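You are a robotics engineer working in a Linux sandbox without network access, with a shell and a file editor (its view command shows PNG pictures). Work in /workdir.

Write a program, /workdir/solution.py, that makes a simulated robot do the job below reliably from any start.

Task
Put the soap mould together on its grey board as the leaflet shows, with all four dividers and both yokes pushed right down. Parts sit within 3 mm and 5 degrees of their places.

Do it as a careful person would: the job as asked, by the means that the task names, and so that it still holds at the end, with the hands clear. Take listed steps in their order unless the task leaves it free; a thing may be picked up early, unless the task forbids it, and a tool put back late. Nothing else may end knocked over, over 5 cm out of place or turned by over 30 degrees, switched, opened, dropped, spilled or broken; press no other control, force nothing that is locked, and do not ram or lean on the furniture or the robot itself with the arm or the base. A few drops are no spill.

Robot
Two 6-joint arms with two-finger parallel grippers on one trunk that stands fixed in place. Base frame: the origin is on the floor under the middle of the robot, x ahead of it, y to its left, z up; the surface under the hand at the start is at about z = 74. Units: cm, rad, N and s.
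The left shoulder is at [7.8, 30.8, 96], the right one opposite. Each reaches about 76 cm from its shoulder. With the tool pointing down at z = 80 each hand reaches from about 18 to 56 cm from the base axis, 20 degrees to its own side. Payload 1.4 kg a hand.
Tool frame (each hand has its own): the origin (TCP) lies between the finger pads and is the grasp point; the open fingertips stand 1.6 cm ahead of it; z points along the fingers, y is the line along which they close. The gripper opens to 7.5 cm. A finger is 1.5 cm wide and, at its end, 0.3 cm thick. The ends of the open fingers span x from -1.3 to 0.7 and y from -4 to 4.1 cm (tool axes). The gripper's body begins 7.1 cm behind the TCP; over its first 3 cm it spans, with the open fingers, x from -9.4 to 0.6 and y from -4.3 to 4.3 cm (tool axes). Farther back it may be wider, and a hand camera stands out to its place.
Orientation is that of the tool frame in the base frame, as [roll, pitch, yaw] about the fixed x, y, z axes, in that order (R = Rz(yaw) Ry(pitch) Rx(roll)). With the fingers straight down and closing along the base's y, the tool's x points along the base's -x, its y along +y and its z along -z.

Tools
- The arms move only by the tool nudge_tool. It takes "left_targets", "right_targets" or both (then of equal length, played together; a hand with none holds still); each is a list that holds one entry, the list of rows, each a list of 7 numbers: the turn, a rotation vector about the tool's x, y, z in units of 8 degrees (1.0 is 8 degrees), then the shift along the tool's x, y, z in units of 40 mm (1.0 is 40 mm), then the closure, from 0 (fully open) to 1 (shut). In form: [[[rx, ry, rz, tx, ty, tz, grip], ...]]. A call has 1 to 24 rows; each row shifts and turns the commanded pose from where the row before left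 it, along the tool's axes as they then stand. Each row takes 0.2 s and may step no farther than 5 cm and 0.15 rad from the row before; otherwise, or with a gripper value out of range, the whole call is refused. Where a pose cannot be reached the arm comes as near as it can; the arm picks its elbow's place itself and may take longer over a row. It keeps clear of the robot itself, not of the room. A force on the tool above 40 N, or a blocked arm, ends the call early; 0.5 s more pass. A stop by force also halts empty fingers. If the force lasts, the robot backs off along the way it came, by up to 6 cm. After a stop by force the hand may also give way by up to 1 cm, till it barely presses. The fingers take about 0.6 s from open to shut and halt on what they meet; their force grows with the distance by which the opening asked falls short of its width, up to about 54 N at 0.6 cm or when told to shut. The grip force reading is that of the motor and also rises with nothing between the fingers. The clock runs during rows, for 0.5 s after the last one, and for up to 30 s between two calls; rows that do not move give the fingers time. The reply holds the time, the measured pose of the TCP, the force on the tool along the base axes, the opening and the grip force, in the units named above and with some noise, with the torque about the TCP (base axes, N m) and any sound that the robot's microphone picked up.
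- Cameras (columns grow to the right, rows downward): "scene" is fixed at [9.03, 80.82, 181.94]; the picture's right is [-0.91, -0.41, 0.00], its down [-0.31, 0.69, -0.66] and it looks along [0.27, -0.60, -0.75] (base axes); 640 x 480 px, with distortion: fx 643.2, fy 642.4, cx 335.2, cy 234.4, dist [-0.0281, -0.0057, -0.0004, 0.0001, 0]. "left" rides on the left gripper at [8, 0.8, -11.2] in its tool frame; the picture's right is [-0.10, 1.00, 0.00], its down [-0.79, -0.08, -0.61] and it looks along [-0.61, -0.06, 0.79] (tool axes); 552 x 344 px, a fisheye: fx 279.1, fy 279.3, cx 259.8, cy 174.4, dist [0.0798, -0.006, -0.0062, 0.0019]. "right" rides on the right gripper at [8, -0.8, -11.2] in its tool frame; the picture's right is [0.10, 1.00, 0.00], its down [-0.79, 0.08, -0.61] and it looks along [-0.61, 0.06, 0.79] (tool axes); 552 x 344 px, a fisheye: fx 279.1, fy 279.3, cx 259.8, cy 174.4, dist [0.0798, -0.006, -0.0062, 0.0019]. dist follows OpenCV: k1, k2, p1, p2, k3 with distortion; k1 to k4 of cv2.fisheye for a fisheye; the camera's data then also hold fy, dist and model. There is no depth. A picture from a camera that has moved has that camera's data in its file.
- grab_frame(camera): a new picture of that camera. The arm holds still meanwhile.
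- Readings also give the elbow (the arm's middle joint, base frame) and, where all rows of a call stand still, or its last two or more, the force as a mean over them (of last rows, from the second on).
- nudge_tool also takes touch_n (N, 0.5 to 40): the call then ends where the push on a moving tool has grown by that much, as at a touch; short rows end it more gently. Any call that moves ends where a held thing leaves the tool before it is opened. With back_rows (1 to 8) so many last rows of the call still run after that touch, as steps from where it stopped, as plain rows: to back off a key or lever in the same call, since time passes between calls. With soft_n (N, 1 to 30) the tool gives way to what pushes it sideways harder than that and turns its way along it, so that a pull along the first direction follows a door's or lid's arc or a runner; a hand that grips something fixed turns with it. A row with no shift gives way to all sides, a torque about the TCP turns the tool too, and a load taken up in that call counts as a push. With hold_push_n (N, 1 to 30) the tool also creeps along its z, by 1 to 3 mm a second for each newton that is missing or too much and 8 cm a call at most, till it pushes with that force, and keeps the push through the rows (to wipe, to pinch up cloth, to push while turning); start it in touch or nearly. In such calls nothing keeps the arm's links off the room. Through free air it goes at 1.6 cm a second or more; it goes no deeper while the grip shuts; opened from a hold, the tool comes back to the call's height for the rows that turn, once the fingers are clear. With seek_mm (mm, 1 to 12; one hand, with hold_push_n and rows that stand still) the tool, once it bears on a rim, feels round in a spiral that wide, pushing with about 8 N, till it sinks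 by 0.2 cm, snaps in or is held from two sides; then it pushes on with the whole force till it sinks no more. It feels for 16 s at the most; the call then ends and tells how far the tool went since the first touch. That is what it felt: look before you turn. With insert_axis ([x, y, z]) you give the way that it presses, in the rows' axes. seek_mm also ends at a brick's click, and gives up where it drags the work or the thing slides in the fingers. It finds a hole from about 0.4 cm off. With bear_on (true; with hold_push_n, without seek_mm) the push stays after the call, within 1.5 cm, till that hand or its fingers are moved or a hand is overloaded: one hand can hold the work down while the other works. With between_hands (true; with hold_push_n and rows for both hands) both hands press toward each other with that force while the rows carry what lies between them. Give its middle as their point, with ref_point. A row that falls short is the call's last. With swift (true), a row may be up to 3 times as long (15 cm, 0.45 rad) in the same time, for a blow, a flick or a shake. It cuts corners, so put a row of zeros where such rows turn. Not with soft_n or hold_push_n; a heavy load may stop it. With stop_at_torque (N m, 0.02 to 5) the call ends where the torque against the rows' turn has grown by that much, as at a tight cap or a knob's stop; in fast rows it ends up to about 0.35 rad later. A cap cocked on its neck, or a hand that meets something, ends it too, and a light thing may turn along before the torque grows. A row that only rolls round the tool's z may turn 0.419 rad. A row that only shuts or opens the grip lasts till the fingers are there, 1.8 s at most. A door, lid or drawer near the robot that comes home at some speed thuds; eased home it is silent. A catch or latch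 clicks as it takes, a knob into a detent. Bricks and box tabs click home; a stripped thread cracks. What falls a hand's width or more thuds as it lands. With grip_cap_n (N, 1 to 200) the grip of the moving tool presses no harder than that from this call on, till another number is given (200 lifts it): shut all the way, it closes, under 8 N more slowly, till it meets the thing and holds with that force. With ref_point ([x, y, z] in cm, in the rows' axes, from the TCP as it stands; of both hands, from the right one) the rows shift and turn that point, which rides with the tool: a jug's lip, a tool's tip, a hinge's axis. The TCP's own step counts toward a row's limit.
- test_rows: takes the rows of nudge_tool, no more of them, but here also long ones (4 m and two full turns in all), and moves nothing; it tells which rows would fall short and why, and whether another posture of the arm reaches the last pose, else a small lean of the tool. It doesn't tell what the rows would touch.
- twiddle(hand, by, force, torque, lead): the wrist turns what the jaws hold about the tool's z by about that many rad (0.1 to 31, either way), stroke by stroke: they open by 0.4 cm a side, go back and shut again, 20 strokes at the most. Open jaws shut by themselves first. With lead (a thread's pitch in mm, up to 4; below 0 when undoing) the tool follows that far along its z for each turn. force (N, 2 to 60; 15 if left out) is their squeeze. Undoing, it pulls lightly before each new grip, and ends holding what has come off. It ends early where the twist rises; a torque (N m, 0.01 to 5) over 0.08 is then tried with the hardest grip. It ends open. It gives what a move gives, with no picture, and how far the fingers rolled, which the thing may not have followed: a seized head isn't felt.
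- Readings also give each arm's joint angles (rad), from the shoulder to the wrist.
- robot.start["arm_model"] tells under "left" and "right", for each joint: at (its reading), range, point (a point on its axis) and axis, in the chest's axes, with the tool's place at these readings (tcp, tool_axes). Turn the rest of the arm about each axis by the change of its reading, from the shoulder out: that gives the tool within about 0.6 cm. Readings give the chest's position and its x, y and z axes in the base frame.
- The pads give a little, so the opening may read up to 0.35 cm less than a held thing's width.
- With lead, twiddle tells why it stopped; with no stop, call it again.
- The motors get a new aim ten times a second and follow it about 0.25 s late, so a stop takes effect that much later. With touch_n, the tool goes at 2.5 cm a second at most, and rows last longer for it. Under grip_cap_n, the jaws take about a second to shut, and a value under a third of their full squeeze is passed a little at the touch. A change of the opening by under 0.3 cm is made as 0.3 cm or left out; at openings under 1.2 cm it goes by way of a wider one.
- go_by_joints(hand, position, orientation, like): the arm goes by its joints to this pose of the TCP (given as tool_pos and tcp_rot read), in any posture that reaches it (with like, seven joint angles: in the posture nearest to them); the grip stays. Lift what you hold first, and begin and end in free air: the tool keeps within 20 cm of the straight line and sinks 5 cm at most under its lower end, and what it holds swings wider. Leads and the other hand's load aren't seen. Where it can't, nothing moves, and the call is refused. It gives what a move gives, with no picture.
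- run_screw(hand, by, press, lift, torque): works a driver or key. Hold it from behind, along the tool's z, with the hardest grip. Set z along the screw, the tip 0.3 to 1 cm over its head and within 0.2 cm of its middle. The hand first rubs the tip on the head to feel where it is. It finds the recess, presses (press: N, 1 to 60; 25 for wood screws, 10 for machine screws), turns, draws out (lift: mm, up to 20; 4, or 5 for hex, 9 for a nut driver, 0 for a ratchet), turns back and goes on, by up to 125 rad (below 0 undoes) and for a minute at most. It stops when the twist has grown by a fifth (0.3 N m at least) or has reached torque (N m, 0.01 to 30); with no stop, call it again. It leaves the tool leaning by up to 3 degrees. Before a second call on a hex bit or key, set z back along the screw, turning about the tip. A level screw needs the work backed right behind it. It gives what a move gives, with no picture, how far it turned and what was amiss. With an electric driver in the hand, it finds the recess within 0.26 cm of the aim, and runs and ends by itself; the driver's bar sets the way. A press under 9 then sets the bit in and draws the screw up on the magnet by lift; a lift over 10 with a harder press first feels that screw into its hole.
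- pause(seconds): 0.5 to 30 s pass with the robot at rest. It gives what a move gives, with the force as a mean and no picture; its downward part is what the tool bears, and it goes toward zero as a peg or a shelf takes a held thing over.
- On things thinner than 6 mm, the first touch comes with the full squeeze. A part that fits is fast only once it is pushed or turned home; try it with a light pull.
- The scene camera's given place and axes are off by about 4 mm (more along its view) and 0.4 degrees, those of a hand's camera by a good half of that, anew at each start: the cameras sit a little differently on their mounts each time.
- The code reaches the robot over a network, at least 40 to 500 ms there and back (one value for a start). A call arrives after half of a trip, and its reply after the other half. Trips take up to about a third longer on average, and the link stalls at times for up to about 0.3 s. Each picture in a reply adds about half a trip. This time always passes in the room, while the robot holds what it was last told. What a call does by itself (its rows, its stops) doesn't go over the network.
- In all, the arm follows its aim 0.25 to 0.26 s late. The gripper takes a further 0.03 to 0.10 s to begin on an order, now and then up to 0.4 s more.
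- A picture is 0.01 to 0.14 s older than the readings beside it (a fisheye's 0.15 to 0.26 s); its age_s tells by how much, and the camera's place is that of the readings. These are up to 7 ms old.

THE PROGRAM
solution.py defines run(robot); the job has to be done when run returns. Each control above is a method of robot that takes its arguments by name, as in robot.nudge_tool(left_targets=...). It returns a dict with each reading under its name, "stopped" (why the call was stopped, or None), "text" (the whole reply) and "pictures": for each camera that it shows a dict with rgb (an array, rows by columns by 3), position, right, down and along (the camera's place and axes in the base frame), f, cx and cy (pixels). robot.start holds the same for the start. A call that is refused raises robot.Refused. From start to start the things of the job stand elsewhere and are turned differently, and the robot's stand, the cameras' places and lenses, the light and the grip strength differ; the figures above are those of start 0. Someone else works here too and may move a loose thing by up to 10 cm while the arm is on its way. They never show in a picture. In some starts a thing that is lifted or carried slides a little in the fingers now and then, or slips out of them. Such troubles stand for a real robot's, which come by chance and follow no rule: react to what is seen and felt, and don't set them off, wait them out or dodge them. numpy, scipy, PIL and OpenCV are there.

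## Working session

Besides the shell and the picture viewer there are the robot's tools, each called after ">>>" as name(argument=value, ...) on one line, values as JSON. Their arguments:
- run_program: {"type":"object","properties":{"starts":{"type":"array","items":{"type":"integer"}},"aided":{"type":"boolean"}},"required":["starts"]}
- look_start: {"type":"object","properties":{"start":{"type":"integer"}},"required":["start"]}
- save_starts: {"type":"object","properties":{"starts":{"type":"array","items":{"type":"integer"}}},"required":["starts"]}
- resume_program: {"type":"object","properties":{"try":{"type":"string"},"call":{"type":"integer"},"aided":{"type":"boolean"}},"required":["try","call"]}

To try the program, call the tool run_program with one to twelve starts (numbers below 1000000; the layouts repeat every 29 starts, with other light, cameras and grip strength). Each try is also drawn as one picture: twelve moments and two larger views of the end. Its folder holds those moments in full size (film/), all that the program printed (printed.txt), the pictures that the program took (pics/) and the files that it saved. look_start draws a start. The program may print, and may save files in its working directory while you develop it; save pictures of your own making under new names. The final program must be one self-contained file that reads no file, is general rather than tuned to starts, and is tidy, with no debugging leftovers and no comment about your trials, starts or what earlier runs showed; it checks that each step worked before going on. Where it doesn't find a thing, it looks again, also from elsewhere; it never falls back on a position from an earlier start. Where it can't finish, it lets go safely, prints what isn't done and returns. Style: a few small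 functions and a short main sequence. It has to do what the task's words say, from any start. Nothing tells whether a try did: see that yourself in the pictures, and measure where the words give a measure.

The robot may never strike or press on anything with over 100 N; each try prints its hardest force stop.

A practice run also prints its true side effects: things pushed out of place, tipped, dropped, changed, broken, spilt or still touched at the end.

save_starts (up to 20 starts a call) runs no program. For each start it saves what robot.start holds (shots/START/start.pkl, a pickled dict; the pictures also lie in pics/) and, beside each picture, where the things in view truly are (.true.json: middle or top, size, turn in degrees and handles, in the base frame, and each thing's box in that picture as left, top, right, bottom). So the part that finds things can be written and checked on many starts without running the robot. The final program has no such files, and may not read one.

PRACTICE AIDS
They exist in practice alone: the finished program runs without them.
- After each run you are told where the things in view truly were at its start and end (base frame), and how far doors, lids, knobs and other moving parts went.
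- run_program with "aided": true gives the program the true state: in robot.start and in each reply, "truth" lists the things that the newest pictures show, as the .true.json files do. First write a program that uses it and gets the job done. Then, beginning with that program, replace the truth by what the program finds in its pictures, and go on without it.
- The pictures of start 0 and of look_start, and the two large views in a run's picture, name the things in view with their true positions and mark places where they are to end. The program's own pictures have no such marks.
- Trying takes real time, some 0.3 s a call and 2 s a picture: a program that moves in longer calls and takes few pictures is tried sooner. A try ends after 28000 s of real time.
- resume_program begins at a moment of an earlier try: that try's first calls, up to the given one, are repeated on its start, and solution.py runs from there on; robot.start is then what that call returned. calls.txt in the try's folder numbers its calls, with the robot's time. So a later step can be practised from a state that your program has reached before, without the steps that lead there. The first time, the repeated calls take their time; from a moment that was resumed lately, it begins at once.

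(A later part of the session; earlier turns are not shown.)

```bash
cd /workdir; grep "MOVE\|SLID\|STOPPED\|TROUBLE\|BACK\|DROPPED\|DIP\|TILT\|GONE" runs/028_start182/notes.txt | sed -n '/MOVE long/,$p' | cut -c1-130 | awk '!/TILT/ || ($3>1.4||$3<-1.4)' | head -70; echo; grep "MOVE\|DIP\|SLID" runs/028_start197/notes.txt | cut -c1-100 | head -60
```

```text
[170] MOVE long divider R5.6/10 c1
[203]   DIP 4.7 [ 0.63  0.11  0.06 34.2  34.35] 0 0
[211] MOVE cross divider R2.4/15 c1
[235]   DIP 4.7 [ 0.45  0.06  0.25 33.61 33.86] 0 0
[243]   DIP 2.25 [0.7  0.1  0.02 9.66 9.14] 0 0
[249] MOVE cross divider R2.4/15 c1
[255]   GONE cross divider 109.0 0.08256880733944955
[255] TROUBLE the cross divider is not where it was
[264] MOVE cross divider R2.4/15 c1
[275]   SLID [ 0.21 -0.    0.55 -0.    1.85 -0.01] 1 20.0 1.0
[275]   TILT -8.3 0.131
[293]   TILT -1.9 0.121
[302]   DIP 4.7 [ 0.49  0.06  0.23 45.22 45.52] 0 0
[322]   DIP 4.7 [ 1.87  1.1   0.91 44.58 45.39] 0 0
[335]   DIP 4.7 [ 2.69  2.1   2.37 43.88 44.94] 0 0
[346]   DIP 4.7 [ 2.    2.17  2.06 43.75 44.8 ] 0 0.05
[363]   DIP 4.7 [ 1.69 -0.42 -0.07 43.53 44.96] 0 -0.05
[377]   DIP 4.7 [ 3.74 -0.22  0.18 43.11 44.42] 0.08 0
[400]   DIP 4.7 [ 2.47  1.2   1.89 42.94 44.89] -0.08 0
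[412]   DIP 4.7 [ 3.73  3.34  3.07 42.8  44.81] 0 0.1
[433]   DIP 4.7 [ 3.32 -0.71  0.23 42.61 44.05] 0 -0.1
[450]   DIP 4.7 [ 3.41  2.48  2.25 42.56 44.17] 0 0
[465]   DIP 4.7 [ 3.95  1.19  1.14 42.21 42.72] 0.17 0
[481]   DIP 4.7 [-0.15  0.97  0.8  42.5  43.16] -0.17 0
[483] BACK [-4.47 -0.07  7.22] 0.29
[502]   DIP 1.5 [-4.04 -0.37 -0.07 -0.85 -2.8 ] 0 0
[518] TROUBLE the cross divider does not go in
[518] MOVE cross divider R1.7/10 c4
[549]   DIP 4.7 [-1.27 -0.13 -0.13 33.61 33.96] 0 0
[571]   DIP 2.25 [-0.02 -0.05 -0.02  8.32  8.51] 0 0
[577] MOVE cross divider R1.7/5 c4
[598]   DIP 4.7 [ 0.87  0.55  0.56 36.03 36.65] 0 0
[607]   DIP 2.25 [ 0.26 -0.1  -0.38  9.46  9.37] 0 0
[613] MOVE yoke L6.0/5 shallow c4
[625]   SLID [-0.05 -0.01 -0.06 -0.05  2.82  0.09] 1 70.0 1.0
[643]   DIP 2.2 [-0.61  0.14  0.71  9.54  9.09] 0 0
[661]   DIP 1.2 [ 0.41 -0.07  0.04  0.98  0.85] 0 0
[666] MOVE yoke R6.0/5 shallow c4
[676] STOPPED stopped in row 4 (right hand): the held thing left the tool; the commanded pose is now the measured one t: 1187.3 le
[678] DROPPED [  0.61 -14.45   8.21] 0.0
[682]   GONE yoke 150.0 0.06666666666666667
[692] TROUBLE the right arm was stopped
[703] MOVE yoke R6.0/5 shallow c4
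[718]   SLID [-0.01 -0.    0.13  0.1  -0.47 -0.08] 1 64.0 0.94
[738]   DIP 2.2 [ 0.03  0.38  0.65  9.47 10.77] 0 0
[754]   DIP 1.2 [-0.65  0.32 -0.73  0.23  0.38] 0 0

[39] MOVE side R9.0/15 c1
[50]   SLID [ 0.61  0.    1.33  0.08 -2.29  0.21] 6 115.0 0.84
[72]   DIP 1.15 [-1.62  0.02 -0.68  3.8   8.84] 0 0
[89]   DIP 1.15 [-1.09 -0.49 -1.14  3.96  8.36] 0 0
[100]   DIP 1.15 [-1.5  -0.56  0.25  3.88  7.58] 0 0
[105] MOVE side R9.0/5 c1
[139]   SLID [-0.07 -0.    0.02  0.01  0.39 -0.01] 1 51.0 0.84
[139]   DIP 1.15 [0.52 1.21 0.27 2.15 0.13] 0 0
[144] MOVE end R4.8/5 t-10 c3
[176]   DIP 5.5 [ 0.28  0.42  0.18 42.61 42.06] 0 0
[184] MOVE end R4.8/0 c1
[206]   DIP 5.5 [ 0.64 -0.11  0.64 41.81 40.93] 0 0
[214] MOVE long divider R5.6/5 c1
[243]   DIP 4.7 [ 0.69  0.37  0.56 33.52 34.46] 0 0
[251] MOVE cross divider R2.4/10 c1
[274]   DIP 4.7 [ 0.81  0.56  0.56 33.8  33.81] 0 0
[292]   DIP 2.25 [1.19 0.6  0.1  9.78 9.96] 0 0
[298] MOVE cross divider R2.4/10 c1
[331]   DIP 4.7 [ 0.48  0.45  0.3  41.41 41.15] 0 0
[340]   DIP 4.7 [ 0.47  0.08  0.18 41.58 41.36] 0 0
[360]   DIP 4.7 [ 0.11  0.13  0.67 41.81 41.36] 0 0
[374]   DIP 4.7 [ 0.91  0.55  0.39 41.71 41.19] 0 0.05
[387]   DIP 4.7 [ 1.15  0.23 -0.16 41.61 41.19] 0 -0.05
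[401]   DIP 4.7 [ 0.94 -0.33 -0.53 41.64 41.01] 0.08 0
[415]   DIP 4.7 [-0.07  0.04  0.23 42.2  42.13] -0.08 0
[429]   DIP 4.7 [-0.72  0.49  0.7  49.67 38.14] 0 0.1
[437]   SLID [ 0.12 -0.    0.69 -0.01  2.03  0.11] 1 21.0 1.0
[451]   DIP 4.7 [ 2.32 -0.45  0.42 45.9  47.23] 0 -0.1
[461]   DIP 4.7 [ 2.36  0.3   0.11 45.79 47.02] 0 0
[470]   DIP 4.7 [ 1.75 -0.28  0.28 33.96 33.43] 0.17 0
[488]   DIP 2.25 [1.35 0.02 0.19 9.6  9.84] 0 0
[494] MOVE cross divider R2.4/10 c1
[513]   DIP 4.7 [-0.37 -0.67 -0.46 33.29 33.48] 0 0
[526]   DIP 2.25 [-0.16  0.13 -0.17 10.08 10.18] 0 0
[532] MOVE yoke R5.0/35 shallow c9
[563]   DIP 2.2 [ 0.96  0.5   0.1  11.19 11.97] 0 0
[573]   DIP 1.2 [ 1.74  0.2  -0.68 -0.37  0.57] 0 0
[578] MOVE yoke R6.0/0 shallow c4
[593]   SLID [ 0.04 -0.    0.12  0.04  0.75 -0.  ] 1 41.0 0.71
[607]   DIP 2.2 [ 0.36  0.93 -0.14  9.69  8.58] 0 0
[615]   DIP 1.2 [ 0.2  -0.04 -0.04 -0.86 -1.26] 0 0
```

```bash
cd /workdir && ls && cat build.sh && wc -l m/*.py && cat m/k_insert.py m/l_main.py
```

```text
__pycache__
build.sh
m
pics
runs
shots
solution.py
src
start0
tmp
#!/bin/bash
# build.sh [final]
cd /workdir
if [ -z "$1" ]; then cat m/[a-y]_*.py tmp/devlog.py > solution.py; else cat m/[a-y]_*.py | grep -v '# dev$' > solution.py; fi
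python3 -m py_compile solution.py && wc -l solution.py
  173 m/a_geometry.py
  134 m/b_vision.py
  110 m/c_belief.py
  129 m/d_arm.py
  147 m/e_search.py
   89 m/f_world.py
  103 m/g_plan.py
  129 m/h_survey.py
  103 m/i_choice.py
  124 m/j_pick.py
  170 m/k_insert.py
   84 m/l_main.py
 1495 total
# ---------------------------------------------------------------- putting in

SEATED = spread((.06, .06, .03), (.8, .2, .3))
LET_GO = spread((.1, .1, .25), (2, 1, .7))
INSPECTION = [(0, -3, 0), (5, 0, 40), (-5, 0, -40)]
SEARCH = [(0, 0), (0, 0), (0, 0), (0, .05), (0, -.05), (.08, 0), (-.08, 0), (0, .1), (0, -.1), (0, 0), (.17, 0), (-.17, 0)]


def feet(shape, pose):
    """Both ends of a part's lower edge."""
    return put(pose, np.outer((-1, 1), (shape.half_length, 0, 0)))


def level(pose):
    return flat(*pose[:2, 3], heading(pose), pose[Z, 3])


def misfit(part, goal):
    """How far each end of the part's lower edge is from the goal: along, across and up."""
    return ((feet(part.shape, part.pose()) - feet(part.shape, goal)) @ level(goal)[:3, :3]).T


def place_of(world, move):
    """The move's goal, shifted and turned as the parts that take this one really sit."""
    shape = move.part.shape
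    takers = [p for p in world.parts if p.shape is RECEIVERS[shape] and p.seat is not None]
    if move.seat is None or not takers:
        return move.goal
    ends = []
    for end in feet(shape, shift(0, 0, LEDGES[shape][0]) @ move.goal):
        taker = min(takers, key=lambda p: length(p.seat[:3, 3] - end))
        ends.append(put(taker.pose() @ inv(taker.seat), end[None])[0])
    (x, y, _), (dx, dy, _) = np.mean(ends, 0), ends[1] - ends[0]
    return flat(x, y, np.arctan2(dy, dx), move.goal[Z, 3])


def carry(arm, goals, heights, free=True):
    """Takes the load to these heights over these goals, one after the other."""
    arm.glide(*shift(0, 0, np.array(heights)) @ goals @ inv(arm.load.own_pose()), pace=.3, free=free)


def lined_up(part, goal, height):
    along, across, up = misfit(part, goal)
    leeway = 2 if part.shape is SIDE else 1
    return abs(along.mean()) < .08 * leeway and abs(across).max() < .05 and abs(up - height).max() < .25 * leeway


def line_up(world, move, offset, height):
    """Brings the load over its place. Friction lets the joints land a little differently each time, so it comes
    down anew till the readings, and then a picture, show it in line."""
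    for _ in range(3):
        goal = place_of(world, move) @ offset
        for _ in range(4):
            carry(move.arm, goal, [height + .5, height])
            note('    miss', misfit(move.part, goal).ravel()[1:] * 10)  # dev
            if lined_up(move.part, goal, height):
                break
        watch_load(world, move.arm)
        goal = place_of(world, move) @ offset
        note('    SEEN', misfit(move.part, goal).ravel()[1:] * 10)  # dev
        if lined_up(move.part, goal, height):
            break
    return goal


def sink(arm, goal, heights, give):
    """Lowers the load step by step, till something holds it up by more than this."""
    for height in heights:
        carry(arm, goal, [height], free=False)
        note('  sink', round(height, 2), misfit(arm.load, goal).ravel()[1:] * 10)  # dev
        if misfit(arm.load, goal)[Z].mean() > height + give:
            break


def dip(world, move, offset, ledge):
    goal = line_up(world, move, offset, ledge + .35 + .02 * move.part.shape.half_length)
    sink(move.arm, goal, (ledge - .65, ledge - 1.3), .45)


def hook_in(world, move, offset, ledge):
    """Lowers a side with its near end first and leans that end on its stop and its rail, so that the rest is in line."""
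    near = np.sign(move.grasp[X, 3])
    corner = shift(near * SIDE.half_length, 0, 0)
    slant = shift(-.5 * near, .1, 0) @ corner @ about(Y, near * SLANT) @ inv(corner)
    start = line_up(world, move, offset @ slant, ledge + .6)
    goal = start @ inv(slant) @ shift(.45 * near, -.15, 0)
    carry(move.arm, np.array([start, start @ shift(.9 * near, -.25, 0), goal, goal]), [.15, .15, .3, -.7], free=False)
    note('  hook', misfit(move.part, place_of(world, move)).ravel()[1:] * 10)  # dev


def is_past(move, ledge):
    up = misfit(move.part, move.goal)[Z]
    return up.min() < ledge - .68 and up.max() < ledge - (.35 if move.part.shape is SIDE else .68)


def pass_ledge(world, move, ledge):
    """Dips the load past a ledge; where it catches, lifts it and tries again, later a little aside."""
    part, arm = move.part, move.arm
    for along, across in SEARCH:
        (hook_in if part.shape is SIDE else dip)(world, move, shift(along, across, 0), ledge)
        watch_load(world, arm, touching=True)
        note('  DIP', ledge, misfit(part, place_of(world, move)).ravel()[1:] * 10, along, across)  # dev
        if is_past(move, ledge):
            return
        arm.rise(max(.3, ledge + .5 + .02 * part.shape.half_length - misfit(part, move.goal)[Z].min()))
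    raise Trouble(f'the {part.shape.name} does not go in')


def let_go(world, arm, play, pose, seat=None):
    part, arm.load = arm.load, None
    part.reset(pose, LET_GO)
    part.seat = seat
    arm.set_gap(2 * part.shape.half_width + play)
    arm.rise(HOVER)
    check_view(world, arm, part)
    for p in world.parts:  # dev
        if p.seat is not None: note('  LEFT', p.shape.name, p.shown, round(p.match, 2), untwist(inv(p.seat) @ p.pose()) / spread(.1, 1))  # dev


def at_home(part):
    return abs(misfit(part, part.seat)).max() < .3


def seated(world):
    return [part for shape in SEATS for part in world.parts if part.shape is shape and part.seat is not None]


def confirm(world, parts):
    """Looks at these parts from several sides. One that is not right down in its seat counts as loose again."""
    pictures, unseen = look_round(world, INSPECTION), parts
    for reach, caught in (3, 0), (12, 0), (12, 1):
        if unseen:
            for part in unseen:
                part.reset(shift(0, 0, caught * LEDGES[part.shape][-1]) @ part.seat, LET_GO)
            examine(world, pictures, unseen, reach, .03)
            shares = examine(world, pictures, unseen, 3, 1)
            for p, share in zip(unseen, shares): note('  CONFIRM', p.shape.name, round(share, 2), misfit(p, p.seat).ravel()[1:] * 10)  # dev
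            unseen = [part for part, share in zip(unseen, shares) if share < .5]
    for part in reversed(parts):
        if part in unseen:
            world.forget(part)
            raise Trouble(f'the {part.shape.name} is not seen in its place')
        if not at_home(part):
            part.seat = None
            raise Trouble(f'the {part.shape.name} is not right down in its place')


def insert(world, move):
    part, arm, ledges = move.part, move.arm, LEDGES[move.part.shape]
    travel(world, arm, arm.joints(shift(0, 0, ledges[0] + 1.7) @ move.goal @ inv(part.own_pose())))
    watch_load(world, arm)
    for ledge in ledges:
        if not is_past(move, ledge):
            pass_ledge(world, move, ledge)
    sink(arm, place_of(world, move), np.arange(-.7, ledges[-1] - 1.3, 1.3)[::-1], 1.2)
    note('  DOWN', misfit(part, move.goal).ravel()[1:] * 10)  # dev
    if misfit(part, move.goal)[Z].min() > 1:
        raise Trouble(f'the {part.shape.name} does not go right down')
    let_go(world, arm, RELEASE[part.shape], move.seat, move.seat)
    if part.match < .55 or not at_home(part):
        confirm(world, [part])


def set_down(world, arm, goal):
    travel(world, arm, arm.joints(shift(0, 0, 3) @ goal @ inv(arm.load.own_pose())))
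    watch_load(world, arm)
    sink(arm, goal, (1, .3, -.3), .45)
    let_go(world, arm, 2, level(arm.load.pose()))


# ---------------------------------------------------------------- the job

def resting_place(world, arm, origin):
    """The nearest place to where the load came from at which the hand has room to stand it upright."""
    part = arm.load
    poses = origin @ flat(*np.array(list(product(range(-9, 10, 3), range(-10, 11, 2), (-.5, 0, .5)))).T)
    poses = poses[feet(part.shape, poses)[..., Y].min(1) > min(TABLE_FRONT, feet(part.shape, origin)[:, Y].min() - .1)]
    poses = np.vstack([poses, shelves(world, part)])
    balls = np.vstack([hand_balls(2 * part.shape.half_width + 2, .75), load_balls(part.shape, part.origin)])
    room = clearance(world, arm, arm.joints(shift(0, 0, 1.5) @ poses @ inv(part.origin)), balls)
    return poses[np.argmax(np.minimum(room, .3) - length(untwist(inv(origin) @ poses) / spread(80, 800)))]


def free_hand(world, move, place):
    """After trouble, puts a part that is still held back in the place that it came from, or else down where it is."""
    part, arm = move.part, move.arm
    arm.read(arm.robot.pause(seconds=.7))
    note('DROPPED' if arm.opening < .15 else 'BACK', part.pose()[:3, 3], arm.opening)  # dev
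    if arm.opening > .15:
        with suppress(Trouble):
            arm.rise(max(0, 8 - feet(part.shape, part.pose())[:, Z].min()))
            place = place if part.shape in DIVIDERS else resting_place(world, arm, place)
            travel(world, arm, arm.joints(shift(0, 0, LIFT) @ place @ inv(part.origin)))
            if part.shape in DIVIDERS:
                pass_ledge(world, move._replace(goal=place, seat=None), RACK_DEPTH)
        with suppress(Trouble):
            sink(arm, part.pose(), -np.arange(.6, 30, .6), .45)
    with suppress(Trouble):
        let_go(world, arm, 2, flat(*part.pose()[:2, 3], heading(part.pose()), place[Z, 3]))


def advance(world):
    """Does the next step of the job. Tells whether the mould is complete."""
    if missing(world):
        search(world)
    shapes = [shape for shape in SEATS if free_seats(world, shape)]
    if not shapes:
        confirm(world, seated(world))
        return True
    move = next_move(world, shapes[0])
    note(describe(move))  # dev
    origin = move.part.pose()
    try:
        pick(world, move)
        if move.seat is None:
            set_down(world, move.arm, move.goal)
        else:
            insert(world, move)
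    except Trouble:
        move.part.failures.append(move)
        if move.arm.load:
            free_hand(world, move, origin)
            if seated(world):
                confirm(world, seated(world))
        raise
    return False


def assemble(world):
    setbacks = 0
    for _ in range(30):
        try:
            if advance(world):
                return
            setbacks = 0
        except Trouble as trouble:
            note('TROUBLE', trouble)  # dev
            print(f'Setback: {trouble}.')
            setbacks += 1
            if setbacks == 6:
                break
    raise Trouble('still to be put in: ' + ', '.join(shape.name for shape in SEATS for _ in free_seats(world, shape)))


def run(robot):
    world = World(robot)
    try:
        take_stock(world)
        assemble(world)
        print('The mould is together.')
    except Trouble as trouble:
        print(f'Not done: {trouble}.')
    with suppress(Trouble):
        park(world, *world.arms)
```

```bash
cd /workdir && cat m/j_pick.py
```

```text
# ---------------------------------------------------------------- picking up

IN_HAND = spread((.2, .05, .12), (.5, 1.5, .5))
CREEP = spread((.015, .003, .015), (.02, .4, .02))
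SLID = spread((.25, .01, .5), (.1, 5, .1))
SLIDES = np.array([(0, 0, 0)] + list(product(np.arange(-4, 5) / 10, np.arange(-15, 4) / 10, np.arange(-20, 21) * .7 * DEG)))


def rate_slides(world, picture, part):
    """Ways in which the held part may have slid, and how much better each explains the picture than no slide."""
    things, eye, own = world.board + world.parts, inv(picture.pose), part.own_pose()
    slides = np.c_[SLIDES[:, :2] @ own[:3, ::2].T, np.outer(SLIDES[:, 2], (0, 1, 0))]
    edges = Edges(picture, [(t.shape, eye @ t.pose()) for t in things], [things.index(part)])
    if edges.crisp.sum() < 4:
        return slides, np.zeros(len(slides))
    tensor = edge_tensor(cv2.GaussianBlur(picture.rgb, (0, 0), .8))
    tensor /= cv2.dilate(tensor[..., 0] + tensor[..., 1], np.ones((5, 5)))[..., None] + 8**2
    uv = picture.pixels(put(eye @ part.holder.tool() @ twist(slides) @ own, edges.points[edges.crisp]))
    (nx, ny), weight = edges.normal[edges.crisp].T, edges.weight[edges.crisp]
    crosswise = abs(ny) > .7
    weight /= np.where(crosswise, max(weight @ crosswise, 8), 2 * max(weight @ ~crosswise, 8))
    support = (sample(tensor, uv) * np.c_[nx * nx, ny * ny, 2 * nx * ny]).sum(-1) @ weight
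    return slides, support - support[0] - .03 * length(slides / SLID)**2


def refit_load(world, picture, part, slides):
    """Fits the held part anew from each of these slides, and keeps the fit that matches best."""
    part.loosen(SLID)
    known, trials = world.belief.x, []
    for slide in slides:
        world.belief.x = known.copy()
        world.belief.x[part.at] += slide
        world.learn(picture, 6, 0)
        trials.append((part.match - .1 * length(slide[:3]), world.belief.x))
    world.belief.x = max(trials, key=lambda trial: trial[0])[1]
    world.learn(picture, 3)
    note('  SLID', (world.belief.x - known)[part.at] / spread(1, 1), len(slides), part.shown, round(part.match, 2))  # dev


def watch_tilt(world, picture, part):
    """A held cross divider is seen edge-on. Its tilt shows only in the bright line on its near top corner."""
    def row(x, point):
        return picture.pixels(put(inv(part.holder.camera(picture.q, x)) @ part.pose(x), point[None]))[..., 0, 1]

    corner = np.array([np.sign(inv(part.own_pose())[X, 3]) * CROSS.half_length, 0, CROSS.height + .03])
    strip = corner + np.array([[(0, y, z) for y in (-.1, 0, .1)] for z in np.arange(-.8, 1.2, .015)])
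    red = picture.at(picture.rgb, put(part.pose(), strip))[..., 0].mean(1)
    shine = -ndimage.gaussian_filter1d(red, 4, order=2)[12:-12]
    if shine.max() > .002 * np.median(red):
        seen = row(world.belief.x, strip[12 + shine.argmax(), 1])
        note('  TILT', round(row(world.belief.x, corner) - seen, 1), round(shine.max() / np.median(red) * 16, 3))  # dev
        if abs(row(world.belief.x, corner) - seen) > 1.5:
            part.loosen(SLID)
            world.learn(picture, 6)
        world.belief.observe(lambda x: row(x, corner) - seen, .5)


def watch_load(world, arm, touching=False):
    """Finds out how the part now sits in the fingers. In free air, a slide has to show against two backgrounds."""
    part, support = arm.load, 0
    part.loosen(CREEP * (3 if touching else 1))
    for other in world.parts:
        other.loosen(SEATED / 3 * (other.seat is not None))
    for needed in (.3,) if touching else (.2, .4):
        if needed == .4:
            arm.rise(1.5)
        picture = arm.picture()
        world.learn(picture, 12)
        slides, rating = rate_slides(world, picture, part)
        support, lost = support + rating, part.shown > 25 and (part.match < .5 or part.end_match < .3)
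        note('  load', part.shown, round(part.match, 2), 'open', arm.opening, untwist(part.own_pose() @ inv(part.origin)) / spread(1, 1), round(rating.max(), 2))  # dev
        if support.max() < needed and not lost:
            break
    else:
        down = np.r_[-part.own_pose()[:3, Z], 0, 0, 0]
        refit_load(world, picture, part, [slides[support.argmax()], *np.outer((.4, .9, 1.4, 1.9, 2.5) if lost else (), down)])
        if part.shown > 25 and part.match < .45:
            world.belief.x[part.at] = 4 * down  # the lowest that it may hang
            raise Trouble(f'the {part.shape.name} has slid too far in the fingers')
    if part.shape is CROSS:
        watch_tilt(world, picture, part)


def check_view(world, arm, sure):
    """Takes a picture with an empty hand, and forgets the loose parts that are not where they should be."""
    for part in world.parts:
        part.loosen(standing(part.shape) / (2 if part is sure else 10) if part.seat is None else SEATED / 2)
    world.learn(arm.picture(), 20)
    gone = [p for p in world.parts if p.seat is None
            and (p.match < .55 or p.end_match < .3 if p is sure else p.match < .1 and p.shown > 60)]
    for part in gone:
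        note('  GONE', part.shape.name, part.shown, part.match)  # dev
        world.forget(part)
    if gone:
        raise Trouble(f'the {gone[0].shape.name} is not where it was')


def pick(world, move):
    part, arm = move.part, move.arm
    arm.gap = move.gap
    grip = part.pose() @ tipped(move.grasp, move.tip)
    call_up(world, arm, arm.joints(shift(0, 0, HOVER) @ grip))
    for _ in range(3):
        check_view(world, arm, part)
        note('  seen', part.shown, round(part.match, 2), untwist(inv(grip) @ part.pose() @ tipped(move.grasp, move.tip)) / spread(1, 1))  # dev
        grip = part.pose() @ tipped(move.grasp, move.tip)
        if length((arm.tool() - grip)[:2, 3]) < .4:
            break
        arm.glide(shift(0, 0, HOVER) @ grip)
    arm.glide(grip, free=False)
    note('  down', untwist(inv(grip) @ arm.tool()) / spread(1, 1))  # dev
    if (arm.tool() - grip)[Z, 3] < .8:
        arm.set_gap(0)
    if abs(arm.opening + .07 - 2 * part.shape.half_width) > .2:
        arm.set_gap(move.gap)
        arm.rise(HOVER)
        raise Trouble(f'the fingers did not get hold of the {part.shape.name}')
    off = untwist(inv(grip) @ arm.tool()) * (1, 0, 1, 0, 1, 0)
    part.reset(inv(move.grasp @ twist(off)), IN_HAND, arm)
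    arm.load, part.seat = part, None
    arm.rise(LIFT)
    watch_load(world, arm)
```

```bash
cd /workdir && diff -r m tmp/m_028 && ./build.sh final && grep -n "note(\|# dev\|open(\|pickle\|truth" solution.py; sed -n 1,310p solution.py
```

```text
1476 solution.py
"""Puts the soap mould together on its board.

The hand cameras find the board and the parts. Every picture also corrects a model of the arm
that took it, so that a held part can be set over its place to a fraction of a millimetre.
Lengths are in cm. World axes are the board's: x along it, y away from the robot, z up from the table.
"""
from collections import Counter, namedtuple
from contextlib import suppress
from itertools import permutations, product

import cv2
import numpy as np
from scipy import ndimage
from scipy.linalg import block_diag
from scipy.spatial.transform import Rotation

inv = np.linalg.inv
DEG, TINY = np.pi / 180, 1e-5
X, Y, Z = 0, 1, 2


class Trouble(Exception):
    """A step did not work out."""


# ---------------------------------------------------------------- poses (all may be stacked)

def shift(*xyz):
    T = np.tile(np.eye(4), np.broadcast(*xyz).shape + (1, 1))
    T[..., X, 3], T[..., Y, 3], T[..., Z, 3] = xyz
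    return T


def about(axis, angle):
    T = np.tile(np.eye(4), np.shape(angle) + (1, 1))
    i, j = (axis + 1) % 3, (axis + 2) % 3
    T[..., i, i] = T[..., j, j] = np.cos(angle)
    T[..., j, i], T[..., i, j] = np.sin(angle), -np.sin(angle)
    return T


def twist(v):
    """The pose with shift v[:3] and rotation vector v[3:]."""
    T = shift(v[..., 0], v[..., 1], v[..., 2])
    T[..., :3, :3] = Rotation.from_rotvec(v[..., 3:]).as_matrix()
    return T


def untwist(T):
    return np.concatenate([T[..., :3, 3], Rotation.from_matrix(T[..., :3, :3]).as_rotvec()], -1)


def flat(x, y, yaw, z=0.):
    return shift(x, y, z) @ about(Z, yaw)


def heading(T):
    return np.arctan2(T[..., Y, X], T[..., X, X])


def put(T, points):
    return points @ np.swapaxes(T[..., :3, :3], -1, -2) + T[..., None, :3, 3]


def length(v):
    return np.linalg.norm(v, axis=-1)


# ---------------------------------------------------------------- the arm, from its shoulder
# Joints: swing, shoulder, elbow, wrist pitch, wrist roll, tool turn.

SHOULDERS = {'right': (6, -30, 0), 'left': (6, 30, 0)}
UPPER_ARM, FOREARM, WRIST = 26.4, np.hypot(24.5, 6), 7.4
ELBOW_BEND = np.arctan2(6, 24.5)
DOWN = about(Y, np.pi)
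FLANGE = DOWN @ shift(4.4, 0, 16.63)
LOWEST = np.array([-2.4, -1.4, .35, -1.5, -1.45, -2.02])
HIGHEST = np.array([2.4, 1.9, 2.9, 1.5, 1.45, 2.02])


def wrist_pose(q):
    upper, fore, pitch = q[..., 1], q[..., 1] + q[..., 2] - ELBOW_BEND, q[..., 1:4].sum(-1) - np.pi
    out = 2 + UPPER_ARM * np.sin(upper) + FOREARM * np.sin(fore) - WRIST * np.sin(pitch)
    up = UPPER_ARM * np.cos(upper) + FOREARM * np.cos(fore) - WRIST * np.cos(pitch)
    return about(Z, q[..., 0]) @ shift(out, 0, up) @ about(Y, pitch)


def forward(q):
    return wrist_pose(q) @ about(X, q[..., 4]) @ about(Z, q[..., 5]) @ FLANGE


def backward(T, stretch=1):
    """The joint angles for a tool pose; NaN where it is too far away."""
    T = T @ inv(FLANGE)
    swing = np.arctan2(T[..., Y, 3], T[..., X, 3])
    M = about(Z, -swing) @ T
    pitch = np.arctan2(M[..., X, Z], M[..., Z, Z])
    out, up = M[..., X, 3] - 2 + WRIST * np.sin(pitch), M[..., Z, 3] + WRIST * np.cos(pitch)
    cosine = (out**2 + up**2 - UPPER_ARM**2 - FOREARM**2) / (2 * UPPER_ARM * FOREARM)
    bend = np.arccos(np.where(abs(cosine) <= stretch, np.clip(cosine, -1, 1), np.nan))
    upper = np.arctan2(out, up) - np.arctan2(FOREARM * np.sin(bend), UPPER_ARM + FOREARM * np.cos(bend))
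    elbow = bend + ELBOW_BEND
    roll, turn = -np.arcsin(np.clip(M[..., Y, Z], -1, 1)), np.arctan2(M[..., Y, X], M[..., Y, Y])
    return np.stack([swing, upper, elbow, pitch - upper - elbow + np.pi, roll, turn], -1)


def slack(q):
    """How far the nearest joint is from the end of its range (below zero: out of reach)."""
    return np.nan_to_num(np.minimum(q - LOWEST, HIGHEST - q).min(-1), nan=-1)


# A finger in slices: (z, lowest x, thickness); it reaches to x = 0.6 throughout.
FINGER = np.array([(1.6, -.7, .38), (0, -1.8, .66), (-1, -2.5, .86), (-3, -4, 1.68),
                   (-5, -6.2, 2.55), (-6, -9.4, 2.7), (-7.5, -9.4, 2.7)])
WIDE = 7.5


# ---------------------------------------------------------------- the things

TABLE, GREY, WHITE, WOOD, RED, BLUE, BROWN = range(7)


class Shape:
    """A solid made of boxes (x0, x1, y0, y1, z0, z1), each mirrored along x. Grooves face +y."""

    def __init__(self, name, colour, *boxes):
        self.name, self.colour = name, colour
        boxes = [b for x0, x1, *rest in boxes
                 for b in ([(-x1, x1, *rest)] if x0 == 0 else [(x0, x1, *rest), (-x1, -x0, *rest)])]
        self.boxes = np.array(boxes, float).reshape(-1, 3, 2)
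        self.bounds = np.stack([self.boxes[..., 0].min(0), self.boxes[..., 1].max(0)], -1)
        self.half_length, self.half_width, self.height = self.bounds[:, 1]
        self.points, self.tangents = self.edges()
        self.lines = np.unique(np.where(self.tangents, 99, self.points), axis=0, return_inverse=True)[1].ravel()

    def edges(self, step=.25):
        """Points along all edges, and the way each edge runs."""
        cuts = [np.unique(self.boxes[:, axis]) for axis in range(3)]
        cells = np.stack(np.meshgrid(*[(c[1:] + c[:-1]) / 2 for c in cuts], indexing='ij'), -1)[..., None, :]
        solid = np.pad(((cells > self.boxes[..., 0]) & (cells < self.boxes[..., 1])).all(-1).any(-1), 1)
        points, axes = [], []
        for a, b, c in (X, Y, Z), (Y, X, Z), (Z, X, Y):
            s = np.moveaxis(solid, a, 0)[1:-1]
            for i, j, k in np.argwhere(s[:, 1:, 1:] ^ s[:, :-1, 1:] ^ s[:, 1:, :-1] ^ s[:, :-1, :-1]):
                count = max(1, round((cuts[a][i + 1] - cuts[a][i]) / step))
                run = np.zeros((count, 3))
                run[:, a] = np.linspace(cuts[a][i], cuts[a][i + 1], 2 * count + 1)[1::2]
                run[:, b], run[:, c] = cuts[b][j], cuts[c][k]
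                points.append(run)
                axes += [a] * count
        return np.vstack(points), np.eye(3)[axes]


BOARD = Shape('board', GREY, (0, 15.15, -9, 9, 0, 1.4), (0, 10, 7.75, 9, 1.4, 2.57), (0, 10, -9, -7.75, 1.4, 2.57),
              (14.12, 15.15, 5.82, 9, 1.4, 2.57), (14.12, 15.15, -9, -5.82, 1.4, 2.57))
PLATE = Shape('plate', WHITE, (0, 9, -6, 6, 1.4, 2.2))
SIDE = Shape('side', WOOD, (0, 9, -.8, .8, 0, 5.5), (0, 11.33, -.8, .2, 0, 5.5), (10.55, 11.33, -.8, .8, 0, 5.5),
             (11.33, 14, -.8, .8, 0, 4.5), (13.08, 14, -.8, .8, 0, 5.5))
END = Shape('end', WOOD, (0, 6.55, -.7, .3, 0, 5.5), (.275, 6.55, -.7, .7, 0, 5.5))
LONG = Shape('long divider', WHITE, (0, 9.4, -.2, .2, 0, 2.22), (.275, 4.225, -.2, .2, 0, 4.5), (4.775, 9.4, -.2, .2, 0, 4.5))
CROSS = Shape('cross divider', BLUE, (0, 5.95, -.2, .2, 2.28, 4.5), (.275, 5.95, -.2, .2, 0, 4.5))
YOKE = Shape('yoke', RED, (0, 9.2, -.8, .8, 1.2, 3), (0, 5.98, -.8, .8, 0, 3), (7.75, 9.2, -.8, .8, 0, 3))

# Where the parts belong, in the leaflet's order.
SEATS = {SIDE: [flat(0, 6.875, np.pi, 1.4), flat(0, -6.875, 0, 1.4)],
         END: [flat(9.775, 0, 90 * DEG, 1.4), flat(-9.775, 0, -90 * DEG, 1.4)],
         LONG: [flat(0, 0, 0, 2.2)],
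         CROSS: [flat(x, 0, 90 * DEG, 2.2) for x in (0, -4.5, 4.5)],
         YOKE: [flat(x, 0, 90 * DEG, 4.7) for x in (-12.2, 12.2)]}
GROOVED, DIVIDERS = (SIDE, END), (LONG, CROSS)
RACK_FLOOR, RACK_DEPTH = .6, 1.5


# ---------------------------------------------------------------- pictures

# Each colour as (log red/green, log blue/green, log brightness) beside the gripper's grey, and its spread.
HUES = np.array([[-.3, -.17, .75], [-.03, .05, .2], [0, -.03, 1.25], [.28, -.65, .7],
                 [.55, -.2, .1], [-1, .5, .4], [.4, -.38, 0]], np.float32)
SPREADS = np.array([[.1, .09, .45], [.07, .07, .35], [.07, .08, .35], [.1, .2, .5],
                    [.15, .12, .5], [.35, .2, .6], [.1, .12, .5]], np.float32)


def camera_pose(shot):
    T = shift(*shot['position'])
    T[:3, :3] = Rotation.from_matrix(np.column_stack([shot['right'], shot['down'], shot['along']])).as_matrix()
    return T


def sample(image, uv):
    """The image's values at these pixels (rows by columns by 2), zero outside."""
    uv = uv.astype(np.float32)
    return cv2.remap(image, uv[..., 0], uv[..., 1], cv2.INTER_LINEAR)


class Picture:
    """A hand camera's picture, with its colours told apart and the hand masked out."""

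    def __init__(self, shot, arm):
        self.arm, self.q, self.pose = arm, arm.q, None
        self.rgb = shot['rgb'].astype(np.float32)
        self.focus, self.centre = np.array([shot['f'], shot['fy']]), np.array([shot['cx'], shot['cy']])
        self.bulge = [*shot['dist'][::-1], 1]
        smooth = cv2.GaussianBlur(self.rgb, (0, 0), .6) + 2
        r, g, b = np.moveaxis(np.log(smooth / np.median(smooth[305:335, 200:330], (0, 1))), -1, 0)
        tone = np.stack([r - g, b - g, g], -1)
        odds = np.array([np.exp(-.5 * (((tone - h) / s)**2).sum(-1)) for h, s in zip(HUES, SPREADS)])
        self.clear = self.beside_hand(inv(arm.mount), arm.opening)
        self.colours = odds / (odds.sum(0) + 1e-3) * self.clear

    def pixels(self, points):
        aside = np.sqrt(points[..., X]**2 + points[..., Y]**2) + 1e-9
        angle = np.minimum(np.arctan2(aside, points[..., Z]), 1.4)
        return points[..., :2] * (angle * np.polyval(self.bulge, angle**2) / aside)[..., None] * self.focus + self.centre

    def rays(self, uv):
        xy = (uv - self.centre) / self.focus
        angle = radius = length(xy)[..., None] + 1e-9
        for _ in range(6):
            angle = radius / np.polyval(self.bulge, angle**2)
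        return np.concatenate([xy * np.sin(angle) / radius, np.cos(angle)], -1)

    def beside_hand(self, tool, opening):
        solids = [list(product((-9.4, .6), np.linspace(-5, 5, 5), (-5.7, -11)))]
        for side, i in product((-1, 1), range(len(FINGER) - 1)):
            solids.append([(x, side * (opening / 2 + y), z)
                           for z, x0, thick in FINGER[i:i + 2] for x in (x0, .6) for y in (0, thick)])
        clear = np.pad(np.ones(np.array(self.rgb.shape[:2]) - 2, np.uint8), 1)
        for corners in solids:
            cv2.fillConvexPoly(clear, cv2.convexHull(self.pixels(put(tool, np.array(corners))).astype(np.int32)), 0)
        return (ndimage.distance_transform_edt(clear) > 6).astype(np.float32)

    def at(self, image, points):
        """The values of one of this picture's layers where it shows these world points."""
        return sample(image, self.pixels(put(inv(self.pose), points)))


def cast(rays, scene):
    """For each ray from the camera: the distance to what it hits, that thing's index and a number for the face,
    which leaves the face's axis when divided by three."""
    depth, thing, face = np.full(len(rays), 1e3), np.full(len(rays), -1), np.zeros(len(rays), int)
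    for index, (shape, pose) in enumerate(scene):
        eye, ways = inv(pose)[:3, 3], rays @ pose[:3, :3] + 1e-12
        a, b = (shape.bounds[:, 0] - eye) / ways, (shape.bounds[:, 1] - eye) / ways
        near = np.flatnonzero(np.minimum(a, b).max(1) < np.maximum(a, b).min(1))
        for box in shape.boxes:
            a, b = (box[:, 0] - eye) / ways[near], (box[:, 1] - eye) / ways[near]
            enter, axis = np.minimum(a, b).max(1), np.minimum(a, b).argmax(1)
            hit = (enter > 0) & (enter < np.maximum(a, b).min(1)) & (enter < depth[near])
            i, enter, axis = near[hit], enter[hit], axis[hit]
            depth[i], thing[i] = enter, index
            face[i] = 9000 * index + axis + 3 * np.round(50 * (eye[axis] + enter * ways[i, axis]))
    return depth, thing, face


class Edges:
    """The edge points of a scene (shapes, posed in camera axes) that a picture should show."""

    def __init__(self, picture, scene, wanted):
        owner = np.concatenate([np.full(len(scene[i][0].points), i) for i in wanted])
        own = np.vstack([scene[i][0].points for i in wanted])
        spots = np.vstack([put(scene[i][1], scene[i][0].points) for i in wanted])
        ways = np.vstack([scene[i][0].tangents @ scene[i][1][:3, :3].T for i in wanted])
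        uv = picture.pixels(spots)
        along = picture.pixels(spots + .01 * ways) - uv
        normal = along[:, ::-1] * [1, -1] / (length(along)[:, None] + 1e-9)
        keep = np.flatnonzero((sample(picture.clear, uv[None])[0] > .99) & (length(spots) < 60))
        keep = keep[cast(spots[keep] / length(spots[keep])[:, None], scene)[0] > length(spots[keep]) - .03]
        beside = uv[keep, None] + normal[keep, None] * np.array([-2.2, -.15, .15, 2.2])[:, None]
        _, thing, face = cast(picture.rays(beside).reshape(-1, 3), scene)
        face, colour = face.reshape(-1, 4), np.array([s.colour for s, _ in scene] + [TABLE])[thing].reshape(-1, 4)
        self.crisp, self.outline = [(v[:, 0] == v[:, 1]) & (v[:, 1] != v[:, 2]) & (v[:, 2] == v[:, 3])
                                    for v in (face, colour)]
        self.owner, self.points, self.uv, self.normal = owner[keep], own[keep], uv[keep], normal[keep]
        self.sides = colour[:, 1:3]
        self.across = np.concatenate([scene[i][0].tangents[:, Y] > 0 for i in wanted])[keep]
        on_top = 1 * (face[:, 1:3] % 3 == Z)  # the narrow top of a blue divider is its brightest face
        self.brighter = (self.sides == BLUE).all(1) * (on_top[:, 1] - on_top[:, 0])
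        line = np.concatenate([scene[i][0].lines + 1000 * i for i in wanted])[keep]
        self.weight = np.minimum(1, length(along[keep]) * 8) * 4 / np.sqrt(np.bincount(line, self.crisp)[line] + 1)

    def find(self, picture, reach):
        """How far along its normal each point's edge really lies, and the weight of that finding."""
        if not len(self.uv):
            return np.zeros(0), np.zeros(0)
        step = .5 if reach > 3 else .25
        pad, row = int(2 / step), np.arange(len(self.uv))
        ticks = np.arange(-reach - 2, reach + 2.01, step)
        lines = self.uv[:, None] + self.normal[:, None] * ticks[:, None]
        colours = np.array([sample(layer, lines) for layer in picture.colours])
        lead = colours[self.sides[:, 0], row] - colours[self.sides[:, 1], row]
        change, ticks = lead[:, :-2 * pad] - lead[:, 2 * pad:], ticks[pad:-pad]
        nearness = np.exp(-.5 * (ticks / reach)**2) * (sample(picture.clear, lines)[:, pad:-pad] > .5)
        if reach > 3:
            best = (change * nearness).argmax(1)
            return ticks[best], self.weight * self.outline * ((change * nearness)[row, best] > .5)
        along = self.normal[:, None, ::-1] * [1, -1]
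        shade = sum(sample(picture.rgb, lines + k * along) for k in (-1, 0, 1)) / 3
        rise = shade[:, pad + 3:3 - pad] - shade[:, pad - 3:-3 - pad]
        slope = length(rise) * (self.brighter[:, None] * rise.sum(-1) >= 0)
        best = (slope * nearness).argmax(1)
        peak = slope[row, best]
        crest = np.maximum(slope - .6 * peak[:, None], 0) * (abs(ticks - ticks[best, None]) < 1.6)
        found = (self.crisp & (peak > 9) & (abs(ticks[best]) < reach)
                 & ((self.sides[:, 0] == self.sides[:, 1]) | (change[row, best] > .2)))
        return crest @ ticks / (crest.sum(1) + 1e-9), self.weight * found * np.minimum(1, peak / 30)**2


# ---------------------------------------------------------------- what is known, and how well

def spread(cm, degrees):
```

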